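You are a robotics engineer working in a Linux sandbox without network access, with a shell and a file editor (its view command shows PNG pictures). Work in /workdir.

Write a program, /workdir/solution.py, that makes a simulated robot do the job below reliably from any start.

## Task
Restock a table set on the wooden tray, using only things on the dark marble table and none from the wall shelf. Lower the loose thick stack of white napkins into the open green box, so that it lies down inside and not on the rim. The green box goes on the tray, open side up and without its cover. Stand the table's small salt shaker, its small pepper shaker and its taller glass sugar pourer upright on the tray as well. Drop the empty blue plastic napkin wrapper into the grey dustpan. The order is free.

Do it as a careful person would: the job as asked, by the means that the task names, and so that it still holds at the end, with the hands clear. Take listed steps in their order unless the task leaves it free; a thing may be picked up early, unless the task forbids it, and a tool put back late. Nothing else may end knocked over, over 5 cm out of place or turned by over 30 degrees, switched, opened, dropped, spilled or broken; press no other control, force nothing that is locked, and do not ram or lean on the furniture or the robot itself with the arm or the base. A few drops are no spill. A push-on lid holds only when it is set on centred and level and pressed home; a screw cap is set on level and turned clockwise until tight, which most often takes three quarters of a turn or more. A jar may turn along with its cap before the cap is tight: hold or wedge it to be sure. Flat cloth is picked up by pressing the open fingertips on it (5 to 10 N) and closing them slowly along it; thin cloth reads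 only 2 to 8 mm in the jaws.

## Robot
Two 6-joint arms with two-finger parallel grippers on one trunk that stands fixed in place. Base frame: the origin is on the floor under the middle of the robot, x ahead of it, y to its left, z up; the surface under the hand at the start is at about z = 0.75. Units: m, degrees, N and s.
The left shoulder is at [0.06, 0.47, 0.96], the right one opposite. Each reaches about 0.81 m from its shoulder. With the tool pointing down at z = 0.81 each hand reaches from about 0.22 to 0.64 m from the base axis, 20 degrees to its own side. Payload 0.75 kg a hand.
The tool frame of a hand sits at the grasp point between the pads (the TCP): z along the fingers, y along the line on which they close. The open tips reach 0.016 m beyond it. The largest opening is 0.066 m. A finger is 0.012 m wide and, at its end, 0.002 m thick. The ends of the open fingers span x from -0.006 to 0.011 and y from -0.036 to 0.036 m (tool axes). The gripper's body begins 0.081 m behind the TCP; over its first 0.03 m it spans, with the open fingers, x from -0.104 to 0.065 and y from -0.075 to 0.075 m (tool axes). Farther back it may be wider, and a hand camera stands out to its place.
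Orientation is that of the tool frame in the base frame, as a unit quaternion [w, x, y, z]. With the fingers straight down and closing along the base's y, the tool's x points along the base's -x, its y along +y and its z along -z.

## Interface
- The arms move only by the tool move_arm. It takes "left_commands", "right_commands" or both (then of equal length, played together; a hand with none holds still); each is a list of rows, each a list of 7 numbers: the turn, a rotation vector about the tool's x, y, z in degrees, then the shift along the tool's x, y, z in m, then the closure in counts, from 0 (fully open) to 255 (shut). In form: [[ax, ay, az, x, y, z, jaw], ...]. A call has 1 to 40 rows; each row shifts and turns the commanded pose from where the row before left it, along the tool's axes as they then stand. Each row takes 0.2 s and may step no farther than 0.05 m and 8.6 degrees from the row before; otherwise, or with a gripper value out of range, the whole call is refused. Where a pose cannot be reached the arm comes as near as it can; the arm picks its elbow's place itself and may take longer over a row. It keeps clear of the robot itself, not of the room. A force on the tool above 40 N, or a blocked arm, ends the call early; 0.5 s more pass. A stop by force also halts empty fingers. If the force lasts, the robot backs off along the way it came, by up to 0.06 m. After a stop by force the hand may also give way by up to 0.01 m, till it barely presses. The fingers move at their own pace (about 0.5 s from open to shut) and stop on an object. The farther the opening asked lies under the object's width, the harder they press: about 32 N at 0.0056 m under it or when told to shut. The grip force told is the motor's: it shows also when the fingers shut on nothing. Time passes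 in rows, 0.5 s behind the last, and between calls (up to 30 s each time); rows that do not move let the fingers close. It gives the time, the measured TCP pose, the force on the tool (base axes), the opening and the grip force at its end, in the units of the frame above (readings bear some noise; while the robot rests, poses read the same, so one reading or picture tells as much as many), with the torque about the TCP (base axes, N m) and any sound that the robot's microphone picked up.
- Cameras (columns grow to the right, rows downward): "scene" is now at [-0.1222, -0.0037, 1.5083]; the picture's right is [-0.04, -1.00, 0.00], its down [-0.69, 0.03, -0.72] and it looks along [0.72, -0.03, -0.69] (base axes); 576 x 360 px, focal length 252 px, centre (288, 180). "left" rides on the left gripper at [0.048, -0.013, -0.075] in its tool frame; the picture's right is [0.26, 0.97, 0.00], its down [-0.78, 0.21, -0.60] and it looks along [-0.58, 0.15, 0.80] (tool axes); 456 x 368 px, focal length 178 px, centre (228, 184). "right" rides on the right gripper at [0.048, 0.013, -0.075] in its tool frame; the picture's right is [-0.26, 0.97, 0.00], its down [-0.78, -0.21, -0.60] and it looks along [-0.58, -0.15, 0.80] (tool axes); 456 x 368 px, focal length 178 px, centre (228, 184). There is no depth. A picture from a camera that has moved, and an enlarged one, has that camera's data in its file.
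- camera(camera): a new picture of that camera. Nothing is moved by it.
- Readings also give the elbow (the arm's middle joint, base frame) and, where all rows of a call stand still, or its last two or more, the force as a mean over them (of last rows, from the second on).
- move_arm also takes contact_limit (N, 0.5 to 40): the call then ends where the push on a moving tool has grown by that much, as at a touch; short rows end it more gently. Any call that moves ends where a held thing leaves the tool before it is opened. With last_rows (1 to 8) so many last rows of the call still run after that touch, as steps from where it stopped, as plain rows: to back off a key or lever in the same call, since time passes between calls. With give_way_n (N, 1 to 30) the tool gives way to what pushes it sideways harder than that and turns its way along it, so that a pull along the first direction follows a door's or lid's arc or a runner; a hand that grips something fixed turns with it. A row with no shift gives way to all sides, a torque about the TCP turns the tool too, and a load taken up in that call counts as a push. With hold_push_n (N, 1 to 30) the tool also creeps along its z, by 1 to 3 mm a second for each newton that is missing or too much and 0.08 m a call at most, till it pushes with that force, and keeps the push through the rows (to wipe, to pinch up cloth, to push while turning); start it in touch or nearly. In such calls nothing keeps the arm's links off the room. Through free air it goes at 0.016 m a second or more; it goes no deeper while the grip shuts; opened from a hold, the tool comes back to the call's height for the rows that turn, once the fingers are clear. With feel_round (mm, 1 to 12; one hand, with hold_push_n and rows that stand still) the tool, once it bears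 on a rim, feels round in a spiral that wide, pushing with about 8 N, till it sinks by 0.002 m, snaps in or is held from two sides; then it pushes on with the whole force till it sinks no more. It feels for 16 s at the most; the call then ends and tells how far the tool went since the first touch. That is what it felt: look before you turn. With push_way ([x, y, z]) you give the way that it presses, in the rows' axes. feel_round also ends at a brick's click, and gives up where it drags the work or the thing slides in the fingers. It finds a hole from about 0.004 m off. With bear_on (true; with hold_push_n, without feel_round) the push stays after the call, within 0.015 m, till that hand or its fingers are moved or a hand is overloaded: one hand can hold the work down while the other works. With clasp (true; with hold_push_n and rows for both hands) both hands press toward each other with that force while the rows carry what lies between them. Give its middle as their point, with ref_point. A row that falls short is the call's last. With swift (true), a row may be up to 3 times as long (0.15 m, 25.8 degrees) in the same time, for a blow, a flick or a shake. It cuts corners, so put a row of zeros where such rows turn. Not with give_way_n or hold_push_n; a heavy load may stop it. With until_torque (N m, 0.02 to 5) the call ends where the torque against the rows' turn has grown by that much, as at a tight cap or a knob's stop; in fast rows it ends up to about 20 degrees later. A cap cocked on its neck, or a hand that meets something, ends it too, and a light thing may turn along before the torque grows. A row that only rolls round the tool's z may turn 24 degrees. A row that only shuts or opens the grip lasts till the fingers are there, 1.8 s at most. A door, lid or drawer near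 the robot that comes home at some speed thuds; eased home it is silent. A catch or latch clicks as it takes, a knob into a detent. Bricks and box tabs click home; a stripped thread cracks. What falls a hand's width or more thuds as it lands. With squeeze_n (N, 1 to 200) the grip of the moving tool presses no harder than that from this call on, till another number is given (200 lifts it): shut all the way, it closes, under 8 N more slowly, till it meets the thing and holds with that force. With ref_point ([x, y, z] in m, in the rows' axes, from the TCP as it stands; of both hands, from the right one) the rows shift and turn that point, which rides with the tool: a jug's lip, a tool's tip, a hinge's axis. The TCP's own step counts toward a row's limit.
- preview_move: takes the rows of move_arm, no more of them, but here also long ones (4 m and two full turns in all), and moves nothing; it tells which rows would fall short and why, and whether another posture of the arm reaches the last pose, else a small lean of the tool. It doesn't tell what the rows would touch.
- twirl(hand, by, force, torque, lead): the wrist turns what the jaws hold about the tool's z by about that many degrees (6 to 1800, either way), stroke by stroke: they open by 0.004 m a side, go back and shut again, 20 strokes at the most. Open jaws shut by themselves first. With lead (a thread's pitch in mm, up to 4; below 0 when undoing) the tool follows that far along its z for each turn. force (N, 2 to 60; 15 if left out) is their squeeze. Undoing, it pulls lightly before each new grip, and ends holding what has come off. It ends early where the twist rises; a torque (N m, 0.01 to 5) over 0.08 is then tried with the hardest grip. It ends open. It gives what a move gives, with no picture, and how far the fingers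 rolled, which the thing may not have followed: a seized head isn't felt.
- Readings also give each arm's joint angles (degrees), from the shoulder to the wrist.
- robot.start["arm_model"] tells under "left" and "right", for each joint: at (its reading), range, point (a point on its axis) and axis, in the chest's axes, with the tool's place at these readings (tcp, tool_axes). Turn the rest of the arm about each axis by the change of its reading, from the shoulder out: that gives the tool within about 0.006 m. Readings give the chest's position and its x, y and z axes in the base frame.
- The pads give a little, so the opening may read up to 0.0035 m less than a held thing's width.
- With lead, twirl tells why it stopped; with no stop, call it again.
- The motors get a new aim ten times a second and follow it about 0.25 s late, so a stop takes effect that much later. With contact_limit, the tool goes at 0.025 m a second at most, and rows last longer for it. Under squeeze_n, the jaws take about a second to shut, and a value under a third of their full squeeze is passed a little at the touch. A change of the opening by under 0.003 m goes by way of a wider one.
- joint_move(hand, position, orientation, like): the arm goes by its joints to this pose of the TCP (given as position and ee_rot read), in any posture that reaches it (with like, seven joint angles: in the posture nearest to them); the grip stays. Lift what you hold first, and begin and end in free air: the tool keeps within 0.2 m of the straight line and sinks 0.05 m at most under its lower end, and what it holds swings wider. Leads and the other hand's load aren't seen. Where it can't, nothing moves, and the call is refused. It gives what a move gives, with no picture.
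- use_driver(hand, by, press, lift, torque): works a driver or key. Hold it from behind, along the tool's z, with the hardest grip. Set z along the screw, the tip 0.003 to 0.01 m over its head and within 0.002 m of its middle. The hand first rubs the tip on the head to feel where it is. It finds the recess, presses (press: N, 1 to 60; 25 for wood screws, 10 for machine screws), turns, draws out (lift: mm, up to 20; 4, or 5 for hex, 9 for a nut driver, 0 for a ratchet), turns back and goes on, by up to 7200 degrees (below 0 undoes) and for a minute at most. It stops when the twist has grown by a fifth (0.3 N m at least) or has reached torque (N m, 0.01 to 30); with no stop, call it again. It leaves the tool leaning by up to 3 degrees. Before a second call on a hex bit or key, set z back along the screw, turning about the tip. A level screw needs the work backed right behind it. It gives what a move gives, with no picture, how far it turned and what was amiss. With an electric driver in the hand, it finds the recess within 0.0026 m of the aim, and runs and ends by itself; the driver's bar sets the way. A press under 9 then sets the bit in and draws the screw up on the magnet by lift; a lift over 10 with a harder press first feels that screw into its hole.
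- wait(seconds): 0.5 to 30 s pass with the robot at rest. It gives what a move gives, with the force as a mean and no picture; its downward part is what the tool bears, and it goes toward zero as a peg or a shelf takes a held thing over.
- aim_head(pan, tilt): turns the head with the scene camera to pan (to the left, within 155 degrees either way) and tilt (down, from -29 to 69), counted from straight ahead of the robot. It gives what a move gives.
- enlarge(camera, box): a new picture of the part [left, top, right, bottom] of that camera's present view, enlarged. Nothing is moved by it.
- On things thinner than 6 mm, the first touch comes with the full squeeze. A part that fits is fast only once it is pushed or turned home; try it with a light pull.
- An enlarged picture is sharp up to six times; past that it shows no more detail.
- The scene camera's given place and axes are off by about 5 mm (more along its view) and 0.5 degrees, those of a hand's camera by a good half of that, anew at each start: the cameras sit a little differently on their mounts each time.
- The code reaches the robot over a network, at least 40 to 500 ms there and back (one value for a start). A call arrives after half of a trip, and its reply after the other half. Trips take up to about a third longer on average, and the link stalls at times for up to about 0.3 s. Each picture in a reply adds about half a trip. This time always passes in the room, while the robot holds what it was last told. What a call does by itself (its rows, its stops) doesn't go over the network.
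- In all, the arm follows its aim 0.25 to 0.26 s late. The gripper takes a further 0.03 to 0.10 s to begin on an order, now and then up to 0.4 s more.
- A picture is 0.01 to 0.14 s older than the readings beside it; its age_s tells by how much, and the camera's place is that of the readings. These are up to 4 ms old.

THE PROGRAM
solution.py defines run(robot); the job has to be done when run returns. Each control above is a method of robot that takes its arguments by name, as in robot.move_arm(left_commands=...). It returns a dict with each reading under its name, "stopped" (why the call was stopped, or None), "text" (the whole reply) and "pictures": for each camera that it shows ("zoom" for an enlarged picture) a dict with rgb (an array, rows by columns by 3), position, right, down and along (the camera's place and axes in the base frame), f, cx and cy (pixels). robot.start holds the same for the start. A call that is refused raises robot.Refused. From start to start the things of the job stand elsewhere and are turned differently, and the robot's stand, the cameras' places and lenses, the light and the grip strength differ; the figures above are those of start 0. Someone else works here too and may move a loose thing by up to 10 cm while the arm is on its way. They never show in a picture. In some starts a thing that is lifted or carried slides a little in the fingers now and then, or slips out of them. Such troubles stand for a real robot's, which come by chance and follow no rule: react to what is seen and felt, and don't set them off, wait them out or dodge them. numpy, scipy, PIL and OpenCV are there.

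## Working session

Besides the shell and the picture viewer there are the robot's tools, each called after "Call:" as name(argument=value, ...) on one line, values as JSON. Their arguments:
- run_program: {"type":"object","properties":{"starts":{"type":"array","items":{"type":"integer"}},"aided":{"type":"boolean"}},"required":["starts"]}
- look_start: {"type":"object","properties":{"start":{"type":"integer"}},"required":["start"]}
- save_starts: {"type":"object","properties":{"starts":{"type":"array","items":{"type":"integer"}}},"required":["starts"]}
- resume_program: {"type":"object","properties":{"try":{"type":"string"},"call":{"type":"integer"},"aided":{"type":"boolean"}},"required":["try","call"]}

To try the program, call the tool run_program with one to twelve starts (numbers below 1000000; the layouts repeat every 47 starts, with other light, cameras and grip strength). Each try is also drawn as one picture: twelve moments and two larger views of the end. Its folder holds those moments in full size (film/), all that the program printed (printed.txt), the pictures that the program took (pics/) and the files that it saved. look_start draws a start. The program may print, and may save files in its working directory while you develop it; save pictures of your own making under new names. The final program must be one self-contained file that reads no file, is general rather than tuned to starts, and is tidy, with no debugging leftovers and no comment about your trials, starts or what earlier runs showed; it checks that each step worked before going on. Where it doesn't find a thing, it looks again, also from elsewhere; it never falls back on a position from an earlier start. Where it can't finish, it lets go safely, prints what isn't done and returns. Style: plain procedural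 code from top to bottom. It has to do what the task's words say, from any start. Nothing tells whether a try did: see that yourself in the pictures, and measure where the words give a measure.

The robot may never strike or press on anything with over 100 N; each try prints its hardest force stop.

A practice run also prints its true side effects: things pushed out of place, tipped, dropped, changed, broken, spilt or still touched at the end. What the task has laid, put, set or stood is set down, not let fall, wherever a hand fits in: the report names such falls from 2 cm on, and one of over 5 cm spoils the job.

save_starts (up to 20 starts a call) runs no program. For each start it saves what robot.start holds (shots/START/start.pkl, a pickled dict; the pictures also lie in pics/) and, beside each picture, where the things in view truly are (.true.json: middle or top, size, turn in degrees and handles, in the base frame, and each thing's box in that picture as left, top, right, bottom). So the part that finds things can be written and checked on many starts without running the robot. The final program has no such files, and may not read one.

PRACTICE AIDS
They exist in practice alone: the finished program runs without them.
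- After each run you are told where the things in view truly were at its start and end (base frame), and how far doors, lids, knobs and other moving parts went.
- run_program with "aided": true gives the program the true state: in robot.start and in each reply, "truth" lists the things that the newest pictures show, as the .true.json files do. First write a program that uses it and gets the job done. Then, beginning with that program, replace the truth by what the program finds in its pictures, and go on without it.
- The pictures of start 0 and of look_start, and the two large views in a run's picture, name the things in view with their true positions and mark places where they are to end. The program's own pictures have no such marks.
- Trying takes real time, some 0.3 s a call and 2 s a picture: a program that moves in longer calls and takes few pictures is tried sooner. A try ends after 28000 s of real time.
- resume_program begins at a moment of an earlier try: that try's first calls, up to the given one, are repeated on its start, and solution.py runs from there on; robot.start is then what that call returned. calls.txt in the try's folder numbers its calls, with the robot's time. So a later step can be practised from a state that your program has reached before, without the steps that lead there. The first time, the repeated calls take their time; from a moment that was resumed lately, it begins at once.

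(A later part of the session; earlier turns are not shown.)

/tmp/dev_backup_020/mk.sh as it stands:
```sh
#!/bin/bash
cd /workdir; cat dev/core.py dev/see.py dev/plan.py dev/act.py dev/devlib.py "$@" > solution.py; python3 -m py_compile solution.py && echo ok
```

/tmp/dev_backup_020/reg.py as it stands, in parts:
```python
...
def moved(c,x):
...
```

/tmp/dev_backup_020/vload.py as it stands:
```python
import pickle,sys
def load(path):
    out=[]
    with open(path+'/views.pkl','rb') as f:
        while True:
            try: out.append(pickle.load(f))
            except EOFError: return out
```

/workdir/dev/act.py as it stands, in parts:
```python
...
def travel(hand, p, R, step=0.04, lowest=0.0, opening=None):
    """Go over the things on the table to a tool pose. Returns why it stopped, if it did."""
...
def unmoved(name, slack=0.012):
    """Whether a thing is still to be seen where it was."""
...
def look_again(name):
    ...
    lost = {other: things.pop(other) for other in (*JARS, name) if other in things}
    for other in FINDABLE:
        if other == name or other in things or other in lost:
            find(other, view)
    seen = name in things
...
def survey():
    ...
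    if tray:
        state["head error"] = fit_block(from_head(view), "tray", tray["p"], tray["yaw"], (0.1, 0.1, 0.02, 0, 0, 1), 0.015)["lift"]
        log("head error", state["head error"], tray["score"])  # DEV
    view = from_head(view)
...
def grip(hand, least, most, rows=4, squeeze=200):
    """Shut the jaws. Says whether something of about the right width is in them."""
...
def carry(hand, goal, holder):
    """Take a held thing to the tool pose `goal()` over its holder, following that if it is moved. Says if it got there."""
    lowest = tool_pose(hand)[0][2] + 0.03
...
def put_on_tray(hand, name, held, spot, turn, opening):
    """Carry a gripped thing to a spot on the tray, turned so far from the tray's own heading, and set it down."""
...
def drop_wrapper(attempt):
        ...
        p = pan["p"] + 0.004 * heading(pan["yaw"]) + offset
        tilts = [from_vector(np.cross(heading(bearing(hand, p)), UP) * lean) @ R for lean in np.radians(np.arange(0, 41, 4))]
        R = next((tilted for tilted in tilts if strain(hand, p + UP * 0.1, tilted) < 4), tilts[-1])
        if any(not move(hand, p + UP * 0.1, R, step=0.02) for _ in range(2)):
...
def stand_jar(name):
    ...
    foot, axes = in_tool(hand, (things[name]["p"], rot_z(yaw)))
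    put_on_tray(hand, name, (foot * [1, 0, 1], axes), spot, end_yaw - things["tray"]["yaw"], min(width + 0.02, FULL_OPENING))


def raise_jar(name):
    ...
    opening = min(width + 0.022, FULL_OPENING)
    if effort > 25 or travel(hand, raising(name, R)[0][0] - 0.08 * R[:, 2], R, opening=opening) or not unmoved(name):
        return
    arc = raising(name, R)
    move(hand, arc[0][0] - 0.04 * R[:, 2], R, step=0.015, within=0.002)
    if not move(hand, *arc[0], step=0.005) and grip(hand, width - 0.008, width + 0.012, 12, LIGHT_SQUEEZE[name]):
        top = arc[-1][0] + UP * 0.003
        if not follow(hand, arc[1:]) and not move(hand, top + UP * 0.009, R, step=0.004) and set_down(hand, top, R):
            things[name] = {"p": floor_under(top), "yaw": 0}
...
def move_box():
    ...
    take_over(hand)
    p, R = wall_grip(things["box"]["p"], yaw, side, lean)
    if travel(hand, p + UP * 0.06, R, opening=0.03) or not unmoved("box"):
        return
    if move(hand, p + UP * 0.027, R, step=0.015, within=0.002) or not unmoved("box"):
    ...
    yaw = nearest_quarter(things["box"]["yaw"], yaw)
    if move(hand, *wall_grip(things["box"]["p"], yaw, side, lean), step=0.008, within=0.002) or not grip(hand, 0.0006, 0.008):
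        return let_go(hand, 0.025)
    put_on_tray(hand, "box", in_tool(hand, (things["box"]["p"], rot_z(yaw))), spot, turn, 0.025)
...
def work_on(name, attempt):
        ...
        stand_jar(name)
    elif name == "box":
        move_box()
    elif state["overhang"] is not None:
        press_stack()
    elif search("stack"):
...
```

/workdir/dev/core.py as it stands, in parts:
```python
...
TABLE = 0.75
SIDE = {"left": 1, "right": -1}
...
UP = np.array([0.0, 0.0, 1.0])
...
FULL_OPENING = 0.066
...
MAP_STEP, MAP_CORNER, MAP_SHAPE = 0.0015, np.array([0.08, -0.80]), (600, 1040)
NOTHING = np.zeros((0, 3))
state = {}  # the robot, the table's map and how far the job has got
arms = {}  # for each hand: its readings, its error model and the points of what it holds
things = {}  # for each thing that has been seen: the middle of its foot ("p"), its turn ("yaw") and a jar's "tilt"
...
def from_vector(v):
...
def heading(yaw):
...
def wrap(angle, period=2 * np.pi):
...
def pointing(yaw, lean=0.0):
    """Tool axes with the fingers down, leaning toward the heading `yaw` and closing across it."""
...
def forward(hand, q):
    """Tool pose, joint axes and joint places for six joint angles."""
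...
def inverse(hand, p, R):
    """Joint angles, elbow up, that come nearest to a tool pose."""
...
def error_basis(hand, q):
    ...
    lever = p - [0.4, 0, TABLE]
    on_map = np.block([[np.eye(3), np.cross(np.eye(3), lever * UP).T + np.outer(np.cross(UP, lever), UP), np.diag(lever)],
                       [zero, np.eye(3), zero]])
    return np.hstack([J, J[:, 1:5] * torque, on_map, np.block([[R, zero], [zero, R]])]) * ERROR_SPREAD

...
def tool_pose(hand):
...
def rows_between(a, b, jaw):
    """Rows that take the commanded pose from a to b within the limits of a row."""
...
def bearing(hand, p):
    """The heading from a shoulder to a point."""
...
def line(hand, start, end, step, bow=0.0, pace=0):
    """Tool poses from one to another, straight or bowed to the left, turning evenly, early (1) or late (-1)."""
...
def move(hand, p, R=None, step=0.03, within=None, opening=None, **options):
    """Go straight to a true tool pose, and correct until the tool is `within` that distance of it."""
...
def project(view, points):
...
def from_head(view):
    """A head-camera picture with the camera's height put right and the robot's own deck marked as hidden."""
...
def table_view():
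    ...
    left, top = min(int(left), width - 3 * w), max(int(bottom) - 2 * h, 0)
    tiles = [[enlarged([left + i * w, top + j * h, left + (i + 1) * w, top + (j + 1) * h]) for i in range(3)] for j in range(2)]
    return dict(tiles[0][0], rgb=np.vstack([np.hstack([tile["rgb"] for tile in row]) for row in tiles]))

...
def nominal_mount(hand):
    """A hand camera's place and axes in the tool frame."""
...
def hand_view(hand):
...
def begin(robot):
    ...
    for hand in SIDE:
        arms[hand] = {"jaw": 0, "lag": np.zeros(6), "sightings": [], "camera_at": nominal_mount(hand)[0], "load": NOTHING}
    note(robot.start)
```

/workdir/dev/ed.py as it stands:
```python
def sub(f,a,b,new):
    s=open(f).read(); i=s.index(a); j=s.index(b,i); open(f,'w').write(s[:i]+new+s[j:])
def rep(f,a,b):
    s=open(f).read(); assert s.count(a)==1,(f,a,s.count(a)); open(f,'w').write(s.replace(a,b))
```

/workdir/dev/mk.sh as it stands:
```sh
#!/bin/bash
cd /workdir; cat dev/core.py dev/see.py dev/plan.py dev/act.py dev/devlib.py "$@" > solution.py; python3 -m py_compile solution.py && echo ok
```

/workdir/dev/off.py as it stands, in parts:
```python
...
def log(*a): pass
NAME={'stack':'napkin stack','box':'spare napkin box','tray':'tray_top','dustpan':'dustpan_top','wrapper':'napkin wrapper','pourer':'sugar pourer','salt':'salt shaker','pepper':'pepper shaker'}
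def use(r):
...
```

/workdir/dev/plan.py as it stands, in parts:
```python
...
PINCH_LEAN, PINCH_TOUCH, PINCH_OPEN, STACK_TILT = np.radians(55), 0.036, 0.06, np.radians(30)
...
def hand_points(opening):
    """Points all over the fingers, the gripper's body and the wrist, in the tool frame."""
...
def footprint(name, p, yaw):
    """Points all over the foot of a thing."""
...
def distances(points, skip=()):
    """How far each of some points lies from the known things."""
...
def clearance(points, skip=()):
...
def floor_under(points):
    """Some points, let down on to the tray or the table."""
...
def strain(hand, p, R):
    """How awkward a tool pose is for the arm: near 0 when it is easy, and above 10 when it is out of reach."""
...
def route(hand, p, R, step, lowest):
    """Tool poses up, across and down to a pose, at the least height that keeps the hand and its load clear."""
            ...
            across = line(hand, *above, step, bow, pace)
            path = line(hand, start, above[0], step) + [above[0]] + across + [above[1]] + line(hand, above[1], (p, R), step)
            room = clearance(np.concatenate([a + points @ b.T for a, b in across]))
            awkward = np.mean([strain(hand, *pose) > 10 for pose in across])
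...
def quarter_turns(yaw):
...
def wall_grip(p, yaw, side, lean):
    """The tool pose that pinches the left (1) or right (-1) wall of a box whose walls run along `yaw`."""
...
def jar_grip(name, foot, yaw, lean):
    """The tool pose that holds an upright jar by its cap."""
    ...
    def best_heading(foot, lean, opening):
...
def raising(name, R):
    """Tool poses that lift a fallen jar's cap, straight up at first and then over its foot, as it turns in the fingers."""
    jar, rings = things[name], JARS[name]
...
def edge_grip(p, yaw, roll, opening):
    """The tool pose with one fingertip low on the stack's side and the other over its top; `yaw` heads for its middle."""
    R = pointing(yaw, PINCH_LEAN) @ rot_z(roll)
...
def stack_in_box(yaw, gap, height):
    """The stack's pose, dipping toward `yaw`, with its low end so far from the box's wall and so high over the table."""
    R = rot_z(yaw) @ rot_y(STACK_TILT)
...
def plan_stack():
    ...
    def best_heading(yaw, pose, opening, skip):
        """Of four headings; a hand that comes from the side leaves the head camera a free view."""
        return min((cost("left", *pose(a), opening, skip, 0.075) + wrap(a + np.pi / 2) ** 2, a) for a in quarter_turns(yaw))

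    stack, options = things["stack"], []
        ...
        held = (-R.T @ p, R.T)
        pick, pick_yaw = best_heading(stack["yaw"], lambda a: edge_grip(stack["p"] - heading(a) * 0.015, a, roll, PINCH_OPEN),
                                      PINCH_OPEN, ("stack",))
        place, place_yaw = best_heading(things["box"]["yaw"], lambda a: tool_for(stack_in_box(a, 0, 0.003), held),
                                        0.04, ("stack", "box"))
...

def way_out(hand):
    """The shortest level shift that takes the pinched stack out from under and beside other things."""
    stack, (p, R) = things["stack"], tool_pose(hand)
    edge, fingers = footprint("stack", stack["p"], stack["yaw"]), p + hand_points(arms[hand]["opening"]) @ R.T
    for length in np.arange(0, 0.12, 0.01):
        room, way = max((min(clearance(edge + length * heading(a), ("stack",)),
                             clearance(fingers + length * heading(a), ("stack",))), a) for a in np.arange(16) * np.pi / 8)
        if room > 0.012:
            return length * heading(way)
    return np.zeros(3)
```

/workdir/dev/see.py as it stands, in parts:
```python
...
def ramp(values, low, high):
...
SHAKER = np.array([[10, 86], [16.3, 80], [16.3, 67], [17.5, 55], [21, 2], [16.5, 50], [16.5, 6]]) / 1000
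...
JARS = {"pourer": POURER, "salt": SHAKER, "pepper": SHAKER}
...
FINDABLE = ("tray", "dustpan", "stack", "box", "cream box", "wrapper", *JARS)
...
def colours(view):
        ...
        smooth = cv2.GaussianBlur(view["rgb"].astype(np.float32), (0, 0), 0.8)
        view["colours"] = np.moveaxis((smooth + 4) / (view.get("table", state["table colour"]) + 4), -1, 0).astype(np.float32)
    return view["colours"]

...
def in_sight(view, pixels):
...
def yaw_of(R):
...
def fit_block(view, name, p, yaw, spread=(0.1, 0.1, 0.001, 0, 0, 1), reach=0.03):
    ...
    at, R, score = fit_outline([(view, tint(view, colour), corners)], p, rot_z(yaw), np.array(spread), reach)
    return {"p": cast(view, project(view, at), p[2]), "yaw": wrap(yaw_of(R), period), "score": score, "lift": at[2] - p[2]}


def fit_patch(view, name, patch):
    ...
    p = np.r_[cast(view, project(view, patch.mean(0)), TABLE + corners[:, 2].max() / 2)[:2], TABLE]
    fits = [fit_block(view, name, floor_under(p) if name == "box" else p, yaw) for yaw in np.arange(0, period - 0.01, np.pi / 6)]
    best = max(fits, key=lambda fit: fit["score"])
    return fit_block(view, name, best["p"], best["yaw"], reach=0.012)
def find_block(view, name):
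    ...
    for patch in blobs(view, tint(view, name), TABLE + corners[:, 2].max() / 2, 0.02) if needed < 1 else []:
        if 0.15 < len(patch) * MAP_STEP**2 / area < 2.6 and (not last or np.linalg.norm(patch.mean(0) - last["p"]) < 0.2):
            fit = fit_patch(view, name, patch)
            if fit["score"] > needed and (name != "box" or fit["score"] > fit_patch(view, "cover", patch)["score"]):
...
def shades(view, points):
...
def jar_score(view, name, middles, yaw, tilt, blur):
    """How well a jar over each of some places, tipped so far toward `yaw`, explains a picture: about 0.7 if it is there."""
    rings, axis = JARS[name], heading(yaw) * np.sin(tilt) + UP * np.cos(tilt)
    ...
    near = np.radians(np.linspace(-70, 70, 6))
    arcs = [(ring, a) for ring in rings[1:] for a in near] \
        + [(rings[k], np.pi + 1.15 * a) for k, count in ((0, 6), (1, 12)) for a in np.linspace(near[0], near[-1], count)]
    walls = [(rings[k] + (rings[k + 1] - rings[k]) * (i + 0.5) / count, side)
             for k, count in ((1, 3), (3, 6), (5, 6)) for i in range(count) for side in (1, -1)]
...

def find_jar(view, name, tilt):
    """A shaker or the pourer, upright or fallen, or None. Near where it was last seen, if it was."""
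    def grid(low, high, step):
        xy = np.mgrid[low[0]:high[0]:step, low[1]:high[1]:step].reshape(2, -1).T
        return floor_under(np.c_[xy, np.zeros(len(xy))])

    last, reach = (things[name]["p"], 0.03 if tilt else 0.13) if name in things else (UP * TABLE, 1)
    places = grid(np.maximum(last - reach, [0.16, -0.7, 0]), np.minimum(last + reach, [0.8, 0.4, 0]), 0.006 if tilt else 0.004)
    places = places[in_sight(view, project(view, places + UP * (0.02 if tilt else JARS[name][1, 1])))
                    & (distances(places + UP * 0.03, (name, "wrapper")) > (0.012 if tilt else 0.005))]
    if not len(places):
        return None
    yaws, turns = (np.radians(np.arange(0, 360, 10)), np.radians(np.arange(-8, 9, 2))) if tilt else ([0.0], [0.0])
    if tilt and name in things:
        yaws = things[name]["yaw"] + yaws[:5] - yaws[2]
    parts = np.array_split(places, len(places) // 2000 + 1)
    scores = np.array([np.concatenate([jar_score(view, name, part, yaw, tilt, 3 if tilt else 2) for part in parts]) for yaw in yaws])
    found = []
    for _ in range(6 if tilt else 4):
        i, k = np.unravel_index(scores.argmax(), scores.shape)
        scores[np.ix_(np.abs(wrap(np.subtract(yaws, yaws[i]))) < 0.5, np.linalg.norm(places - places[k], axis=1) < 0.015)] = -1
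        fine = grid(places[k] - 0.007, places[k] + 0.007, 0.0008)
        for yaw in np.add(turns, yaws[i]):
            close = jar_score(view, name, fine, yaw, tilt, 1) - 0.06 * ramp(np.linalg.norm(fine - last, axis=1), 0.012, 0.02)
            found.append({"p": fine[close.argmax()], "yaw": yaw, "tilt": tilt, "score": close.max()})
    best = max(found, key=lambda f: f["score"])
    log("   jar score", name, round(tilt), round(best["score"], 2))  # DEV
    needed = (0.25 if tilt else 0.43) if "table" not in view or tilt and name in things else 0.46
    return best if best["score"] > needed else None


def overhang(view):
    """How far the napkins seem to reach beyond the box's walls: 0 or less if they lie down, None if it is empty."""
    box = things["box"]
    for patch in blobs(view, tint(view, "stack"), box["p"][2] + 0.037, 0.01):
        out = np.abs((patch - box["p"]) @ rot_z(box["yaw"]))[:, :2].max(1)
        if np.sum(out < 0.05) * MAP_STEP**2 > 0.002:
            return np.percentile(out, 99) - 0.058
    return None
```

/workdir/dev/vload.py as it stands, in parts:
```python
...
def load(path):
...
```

```bash
cd /workdir; sed -n '120,139p' runs/033_start16/log.txt | grep 'salt' | cut -c1-130; cat > /tmp/v.py <<'E'
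exec(open('/workdir/dev/off.py').read())
import glob
# filling brightness at true places, head views
rows={'salt':[],'pepper':[]}
for d in sorted(glob.glob('runs/02[89]_*')+glob.glob('runs/03[2-4]_*')):
    try: R=load(d)
    except: continue
    for r in R:
        if r['tag'] not in('survey','end'): continue
        v=use(r)
        for n in rows:
            if n in things and not things[n].get('tilt') and np.linalg.norm((things[n]['p']-r['truth'][NAME[n]]['centre'])[:2])<.015:
                p=things[n]['p']; to=(v['position']-p)*[1,1,0]; to/=np.linalg.norm(to)
                pts=(p+to*.0165+np.outer([.25,.5,.75],UP*.05))[None]
                s=shades(v,pts)[:,0]
                rows[n].append((d[5:],r['tag'],s[1].round(2),(s[0]-s[2]).round(2)))
for n,rs in rows.items():
    g=np.array([x[2] for x in rs]); c=np.array([x[3] for x in rs]); ok=(g!=0).all(1)
    for tag in('survey','end'):
        m=ok&np.array([x[1]==tag for x in rs])
        print(n,tag,m.sum(),'g',np.percentile(g[m].mean(1),[0,5,50,95,100]).round(2),'r-b',np.percentile(c[m].mean(1),[0,5,50,95,100]).round(2))
    print([ (x[0],x[2],x[3]) for x,o in zip(rs,ok) if not o][:6])
E
python3 /tmp/v.py
```

```text
   jar score salt 0 0.3
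[89] found salt hand None 
   jar score salt 0 0.23
[90] found salt head None 
   jar score salt 0 0.28
[92] found salt head None 
   jar score salt 0 0.48
[99] found salt head [ 0.217 -0.262  0.75 ] 0 s=0.48 vs truth [-224.   44.] TILT 93 z 0.769
salt survey 39 g [-0.02  0.02  0.21  0.3   0.32] r-b [-0.09 -0.09 -0.07 -0.05 -0.04]
salt end 42 g [0.26 0.32 0.42 0.51 0.52] r-b [-0.04  0.04  0.05  0.08  0.14]
[('029_start16', array([-0.  , -0.27, -0.01], dtype=float32), array([ 0.  , -0.04, -0.05], dtype=float32)), ('032_start72', array([-0.22,  0.  ,  0.18], dtype=float32), array([-0.06, -0.07, -0.07], dtype=float32)), ('033_start16', array([-0.  , -0.27, -0.01], dtype=float32), array([ 0.  , -0.04, -0.05], dtype=float32))]
pepper survey 34 g [-0.83 -0.72 -0.57 -0.48 -0.41] r-b [0.15 0.15 0.18 0.2  0.2 ]
pepper end 40 g [-0.55 -0.54 -0.49 -0.39 -0.27] r-b [0.29 0.31 0.33 0.37 0.38]
[('029_start16', array([-0.  , -0.  , -1.05], dtype=float32), array([0.  , 0.  , 0.15], dtype=float32)), ('029_start23', array([-0.  , -0.79, -0.73], dtype=float32), array([0.  , 0.18, 0.18], dtype=float32)), ('029_start29', array([-0.  , -0.94, -0.8 ], dtype=float32), array([0.  , 0.16, 0.19], dtype=float32)), ('032_start25', array([-0., -0., -0.], dtype=float32), array([0., 0., 0.], dtype=float32)), ('032_start6', array([-0.  , -0.91, -0.81], dtype=float32), array([0.  , 0.2 , 0.16], dtype=float32)), ('032_start72', array([-0., -0., -0.], dtype=float32), array([0., 0., 0.], dtype=float32))]
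```

```bash
cd /workdir; grep -B5 -A4 'fell short' runs/034_start481/log.txt | cut -c1-170; python3 - <<'E'
import sys; sys.path.insert(0,'dev')
from ed import *
a='dev/act.py'
rep(a,'''    if effort > 25 or travel(hand, raising(name, R)[0][0] - 0.08 * R[:, 2], R, opening=opening) or not unmoved(name):
        return
    arc = raising(name, R)
''','''    arc = raising(name, R)
    if effort > 25 or travel(hand, arc[0][0] - 0.08 * R[:, 2], R, opening=opening):
        return
    hand_view(hand)
''')
rep(a,'''    for other in FINDABLE:
        if other == name or other in things or other in lost:
''','''    # The shakers look alike, so the one that is not in question claims its place first.
    for other in sorted(FINDABLE, key=lambda other: other == name and JARS.get(name) is SHAKER):
        if other == name or other in things or other in lost:
''')
E
```

```text
[70] found salt hand [ 0.279 -0.117  0.75 ] 0 s=0.68 vs truth [-1. -0.]
[71] t=121.2 r p=[ 0.2622 -0.1169  0.8541] err=[-0.8 -0.2 -0.3] rot=0.2 F=[-1.  0.  5.] open=0.0658 grip=0.1 
[72] t=122.8 r p=[ 0.2825 -0.1156  0.8229] err=[0.5 1.7 1.4] rot=0.3 F=[ -5. -12.   6.] open=0.0658 grip=0.0 
[73] t=124.8 r p=[ 0.2842 -0.1135  0.8225] jaws F=[ -4. -11.   5.] open=0.0348 grip=23.3 
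[75] t=133.1 r p=[ 0.642  -0.1702  0.9773] err=[-7.3 -5.6 83.8] rot=0.6 F=[3. 3. 2.] open=0.0348 grip=22.6 
STOP fell short
[76] t=135.8 r p=[ 0.6438 -0.1672  0.8801] err=[ -5.5  -2.5 -13.3] rot=2.0 F=[-17. -10.   1.] open=0.0348 grip=22.5 
locate right no match
[78] found tray head [ 0.635 -0.108  0.75 ] 10 s=1.00 vs truth [ 3. -2.] -0.4
[79] t=137.2 r p=[ 0.6511 -0.1634  0.8805] err=[1.9 1.5 4.1] rot=0.8 F=[4. 2. 3.] open=0.0348 grip=22.9 
```

```bash
cd /workdir; sed -n '74,79p' runs/034_start481/calls.txt | cut -c1-400; grep 'plan salt' runs/034_start481/log.txt; ls runs/034_start481; cat > /tmp/v.py <<'E'
exec(open('/workdir/dev/off.py').read())
R=load('runs/034_start481'); r=[r for r in R if r['n']==70][0]; use(r)
for h in SIDE: arms[h]={'sightings':[],'opening':.035,'load':NOTHING}
lean,yaw,end=np.radians([float(x) for x in [l for l in open('runs/034_start481/log.txt') if 'plan salt' in l][0].split('[')[1].split(']')[0].split()])
p,Rr=jar_grip('salt',np.array([.279,-.117,.75]),yaw,lean); arms['right']['q']=inverse('right',p,Rr)
things.pop('salt'); ring=footprint('salt',np.zeros(3),0); arms['right']['load']=(np.r_[ring,ring+UP*.088]+[.279,-.117,.75]-p)@Rr
path=route('right',np.array([.6493,-.1646,.8935]),pointing(end,lean),.025,.8525)
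n=0
for i,(a,b) in enumerate(zip(path,path[1:])):
    fa,fb=(forward('right',inverse('right',*x))[:2] for x in(a,b))
    print(i,b[0],len(rows_between(fa,fb,0)),round(strain('right',*b),1),end=' ;')
E
python3 /tmp/v.py
```

```text
74 130.2 s move_arm
75 133.1 s move_arm
76 135.8 s move_arm
77 135.8 s camera
78 136.4 s enlarge
79 137.2 s move_arm
plan salt 9.6 [30.  -1.9 -2.4]
calls.txt
film
film.png
log.txt
pics
printed.txt
solution.py
views.pkl
0 [ 0.282 -0.117  0.869] 1 0.5 ;1 [ 0.282 -0.117  0.893] 1 0.5 ;2 [ 0.282 -0.117  0.916] 1 0.4 ;3 [ 0.282 -0.117  0.94 ] 1 0.4 ;4 [ 0.282 -0.117  0.964] 1 0.4 ;5 [ 0.282 -0.117  0.988] 1 0.4 ;6 [ 0.282 -0.117  0.988] 1 0.4 ;7 [ 0.298 -0.137  0.988] 1 0.4 ;8 [ 0.314 -0.156  0.988] 1 0.4 ;9 [ 0.33  -0.174  0.988] 1 0.4 ;10 [ 0.347 -0.191  0.988] 1 0.4 ;11 [ 0.363 -0.207  0.988] 1 0.3 ;12 [ 0.38  -0.221  0.988] 1 0.3 ;13 [ 0.398 -0.232  0.988] 1 0.3 ;14 [ 0.415 -0.241  0.988] 1 0.3 ;15 [ 0.433 -0.247  0.988] 1 0.3 ;16 [ 0.451 -0.251  0.988] 1 0.2 ;17 [ 0.47  -0.252  0.988] 1 0.2 ;18 [ 0.489 -0.251  0.988] 1 0.2 ;19 [ 0.508 -0.246  0.988] 1 0.2 ;20 [ 0.527 -0.24   0.988] 1 0.3 ;21 [ 0.547 -0.231  0.988] 1 0.3 ;22 [ 0.567 -0.22   0.988] 1 0.4 ;23 [ 0.588 -0.208  0.988] 1 0.7 ;24 [ 0.608 -0.194  0.988] 1 1.4 ;25 [ 0.629 -0.179  0.988] 1 4.6 ;26 [ 0.649 -0.165  0.988] 1 20.4 ;27 [ 0.649 -0.165  0.988] 1 20.4 ;28 [ 0.649 -0.165  0.964] 1 20.3 ;29 [ 0.649 -0.165  0.941] 1 20.1 ;30 [ 0.649 -0.165  0.917] 1 5.8 ;31 [ 0.649 -0.165  0.893] 1 4.0 ;
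```

```bash
cd /workdir; python3 - <<'E'
import sys; sys.path.insert(0,'dev')
from ed import *
c,s,p,a=['dev/%s.py'%n for n in ('core','see','plan','act')]
rep(c,'''    on_map = np.block([[np.eye(3), np.cross(np.eye(3), lever * UP).T + np.outer(np.cross(UP, lever), UP), np.diag(lever)],
                       [zero, np.eye(3), zero]])
''','''    swing = np.cross(np.eye(3), lever * UP).T + np.outer(np.cross(UP, lever), UP)
    on_map = np.block([[np.eye(3), swing, np.diag(lever)], [zero, np.eye(3), zero]])
''')
rep(c,'top + (j + 1) * h]) for i in range(3)] for j in range(2)]','top + (j + 1) * h]) for i in range(3)]\n             for j in range(2)]')
rep(c,'''"lag": np.zeros(6), "sightings": [], "camera_at": nominal_mount(hand)[0], "load": NOTHING}''','''"lag": np.zeros(6), "sightings": [], "load": NOTHING,\n                      "camera_at": nominal_mount(hand)[0]}''')
rep(s,'''        view["colours"] = np.moveaxis((smooth + 4) / (view.get("table", state["table colour"]) + 4), -1, 0).astype(np.float32)
''','''        marble = view.get("table", state["table colour"])
        view["colours"] = np.moveaxis((smooth + 4) / (marble + 4), -1, 0).astype(np.float32)
''')
rep(s,'''"yaw": wrap(yaw_of(R), period), "score": score, "lift"''','''"yaw": wrap(yaw_of(R), period), "score": score,\n            "lift"''')
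rep(s,'''    fits = [fit_block(view, name, floor_under(p) if name == "box" else p, yaw) for yaw in np.arange(0, period - 0.01, np.pi / 6)]
''','''    if name == "box":
        p = floor_under(p)
    fits = [fit_block(view, name, p, yaw) for yaw in np.arange(0, period - 0.01, np.pi / 6)]
''')
rep(s,'''        if 0.15 < len(patch) * MAP_STEP**2 / area < 2.6 and (not last or np.linalg.norm(patch.mean(0) - last["p"]) < 0.2):
''','''        near = not last or np.linalg.norm(patch.mean(0) - last["p"]) < 0.2
        if near and 0.15 < len(patch) * MAP_STEP**2 / area < 2.6:
''')
rep(s,'''How well a jar over each of some places, tipped so far toward `yaw`, explains a picture: about 0.7 if it is there.''','''How well a jar at each of some places, tipped so far toward `yaw`, explains a picture: 1 at the most.''')
rep(s,'''    arcs = [(ring, a) for ring in rings[1:] for a in near] \\
        + [(rings[k], np.pi + 1.15 * a) for k, count in ((0, 6), (1, 12)) for a in np.linspace(near[0], near[-1], count)]
''','''    arcs = [(ring, a) for ring in rings[1:] for a in near]
    arcs += [(rings[k], np.pi + 1.15 * a) for k, n in ((0, 6), (1, 12)) for a in np.linspace(near[0], near[-1], n)]
''')
sub(s,'def find_jar(','def overhang(','''def find_jar(view, name, tilt):
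    """A shaker or the pourer, upright or fallen, or None. Near where it was last seen, if it was."""
    def grid(low, high, step):
        xy = np.mgrid[low[0]:high[0]:step, low[1]:high[1]:step].reshape(2, -1).T
        return floor_under(np.c_[xy, np.zeros(len(xy))])

    if tilt:
        reach, step, blur, height, room, candidates = 0.03, 0.006, 3, 0.02, 0.012, 6
        yaws, turns = np.radians(np.arange(0, 360, 10)), np.radians(np.arange(-8, 9, 2))
        if name in things:
            yaws = things[name]["yaw"] + yaws[:5] - yaws[2]
    else:
        reach, step, blur, height, room, candidates = 0.13, 0.004, 2, JARS[name][1, 1], 0.005, 4
        yaws = turns = np.zeros(1)
    last, reach = (things[name]["p"], reach) if name in things else (UP * TABLE, 1)
    places = grid(np.maximum(last - reach, [0.16, -0.7, 0]), np.minimum(last + reach, [0.8, 0.4, 0]), step)
    places = places[in_sight(view, project(view, places + UP * height))
                    & (distances(places + UP * 0.03, (name, "wrapper")) > room)]
    if not len(places):
        return None
    parts = np.array_split(places, len(places) // 2000 + 1)
    scores = np.array([np.concatenate([jar_score(view, name, part, yaw, tilt, blur) for part in parts])
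                       for yaw in yaws])
    found = []
    for _ in range(candidates):
        i, k = np.unravel_index(scores.argmax(), scores.shape)
        scores[np.ix_(np.abs(wrap(yaws - yaws[i])) < 0.5, np.linalg.norm(places - places[k], axis=1) < 0.015)] = -1
        fine = grid(places[k] - 0.007, places[k] + 0.007, 0.0008)
        elsewhere = ramp(np.linalg.norm(fine - last, axis=1), 0.012, 0.02)
        for yaw in yaws[i] + turns:
            close = jar_score(view, name, fine, yaw, tilt, 1) - 0.06 * elsewhere
            found.append({"p": fine[close.argmax()], "yaw": yaw, "tilt": tilt, "score": close.max()})
    best = max(found, key=lambda f: f["score"])
    log("   jar score", name, round(tilt), round(best["score"], 2))  # DEV
    needed = (0.25 if tilt else 0.43) if "table" not in view or tilt and name in things else 0.46
    return best if best["score"] > needed else None


''')
rep(p,'''            path = line(hand, start, above[0], step) + [above[0]] + across + [above[1]] + line(hand, above[1], (p, R), step)
''','''            path = [*line(hand, start, above[0], step), above[0], *across,
                    above[1], *line(hand, above[1], (p, R), step)]
''')
rep(p,'''Tool poses that lift a fallen jar's cap, straight up at first and then over its foot, as it turns in the fingers.''','''Tool poses that lift a fallen jar's cap, straight up and then over its foot, as it turns in the fingers.''')
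rep(p,'''The tool pose with one fingertip low on the stack's side and the other over its top; `yaw` heads for its middle.''','''The tool pose with one fingertip low on the stack's side and one over its top; `yaw` heads for its middle.''')
rep(p,'''The stack's pose, dipping toward `yaw`, with its low end so far from the box's wall and so high over the table.''','''The stack's pose, dipping toward `yaw`, with its low end so far from the box's wall and so high up.''')
rep(p,'''+ wrap(a + np.pi / 2) ** 2, a) for a in quarter_turns(yaw))''','''+ wrap(a + np.pi / 2) ** 2, a)\n                   for a in quarter_turns(yaw))''')
rep(p,'''        pick, pick_yaw = best_heading(stack["yaw"], lambda a: edge_grip(stack["p"] - heading(a) * 0.015, a, roll, PINCH_OPEN),
''','''        pick, pick_yaw = best_heading(stack["yaw"],
                                      lambda a: edge_grip(stack["p"] - heading(a) * 0.015, a, roll, PINCH_OPEN),
''')
sub(p,'def way_out(','    return np.zeros(3)','''def way_out(hand):
    """The shortest level shift that takes the pinched stack out from under and beside other things."""
    stack, (p, R) = things["stack"], tool_pose(hand)
    points = np.r_[footprint("stack", stack["p"], stack["yaw"]), p + hand_points(arms[hand]["opening"]) @ R.T]
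    for length in np.arange(0, 0.12, 0.01):
        room, way = max((clearance(points + length * heading(a), ("stack",)), a) for a in np.arange(16) * np.pi / 8)
        if room > 0.012:
            return length * heading(way)
''')
rep(a,'''        state["head error"] = fit_block(from_head(view), "tray", tray["p"], tray["yaw"], (0.1, 0.1, 0.02, 0, 0, 1), 0.015)["lift"]
''','''        any_height = (0.1, 0.1, 0.02, 0, 0, 1)
        state["head error"] = fit_block(from_head(view), "tray", tray["p"], tray["yaw"], any_height, 0.015)["lift"]
''')
rep(a,'''Take a held thing to the tool pose `goal()` over its holder, following that if it is moved. Says if it got there.''','''Take a held thing to the tool pose `goal()` over its holder, even if that is moved. Says if it got there.''')
rep(a,'''        tilts = [from_vector(np.cross(heading(bearing(hand, p)), UP) * lean) @ R for lean in np.radians(np.arange(0, 41, 4))]
''','''        axis = np.cross(heading(bearing(hand, p)), UP)
        tilts = [from_vector(axis * lean) @ R for lean in np.radians(np.arange(0, 41, 4))]
''')
rep(a,'''    put_on_tray(hand, name, (foot * [1, 0, 1], axes), spot, end_yaw - things["tray"]["yaw"], min(width + 0.02, FULL_OPENING))
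''','''    turn = end_yaw - things["tray"]["yaw"]
    put_on_tray(hand, name, (foot * [1, 0, 1], axes), spot, turn, min(width + 0.02, FULL_OPENING))
''')
rep(a,'''    if move(hand, *wall_grip(things["box"]["p"], yaw, side, lean), step=0.008, within=0.002) or not grip(hand, 0.0006, 0.008):
''','''    p, R = wall_grip(things["box"]["p"], yaw, side, lean)
    if move(hand, p, R, step=0.008, within=0.002) or not grip(hand, 0.0006, 0.008):
''')
E
python3 dev/final.py; bash dev/mk.sh
```

```text
unused [] lines 1580 longest 120
ok
```

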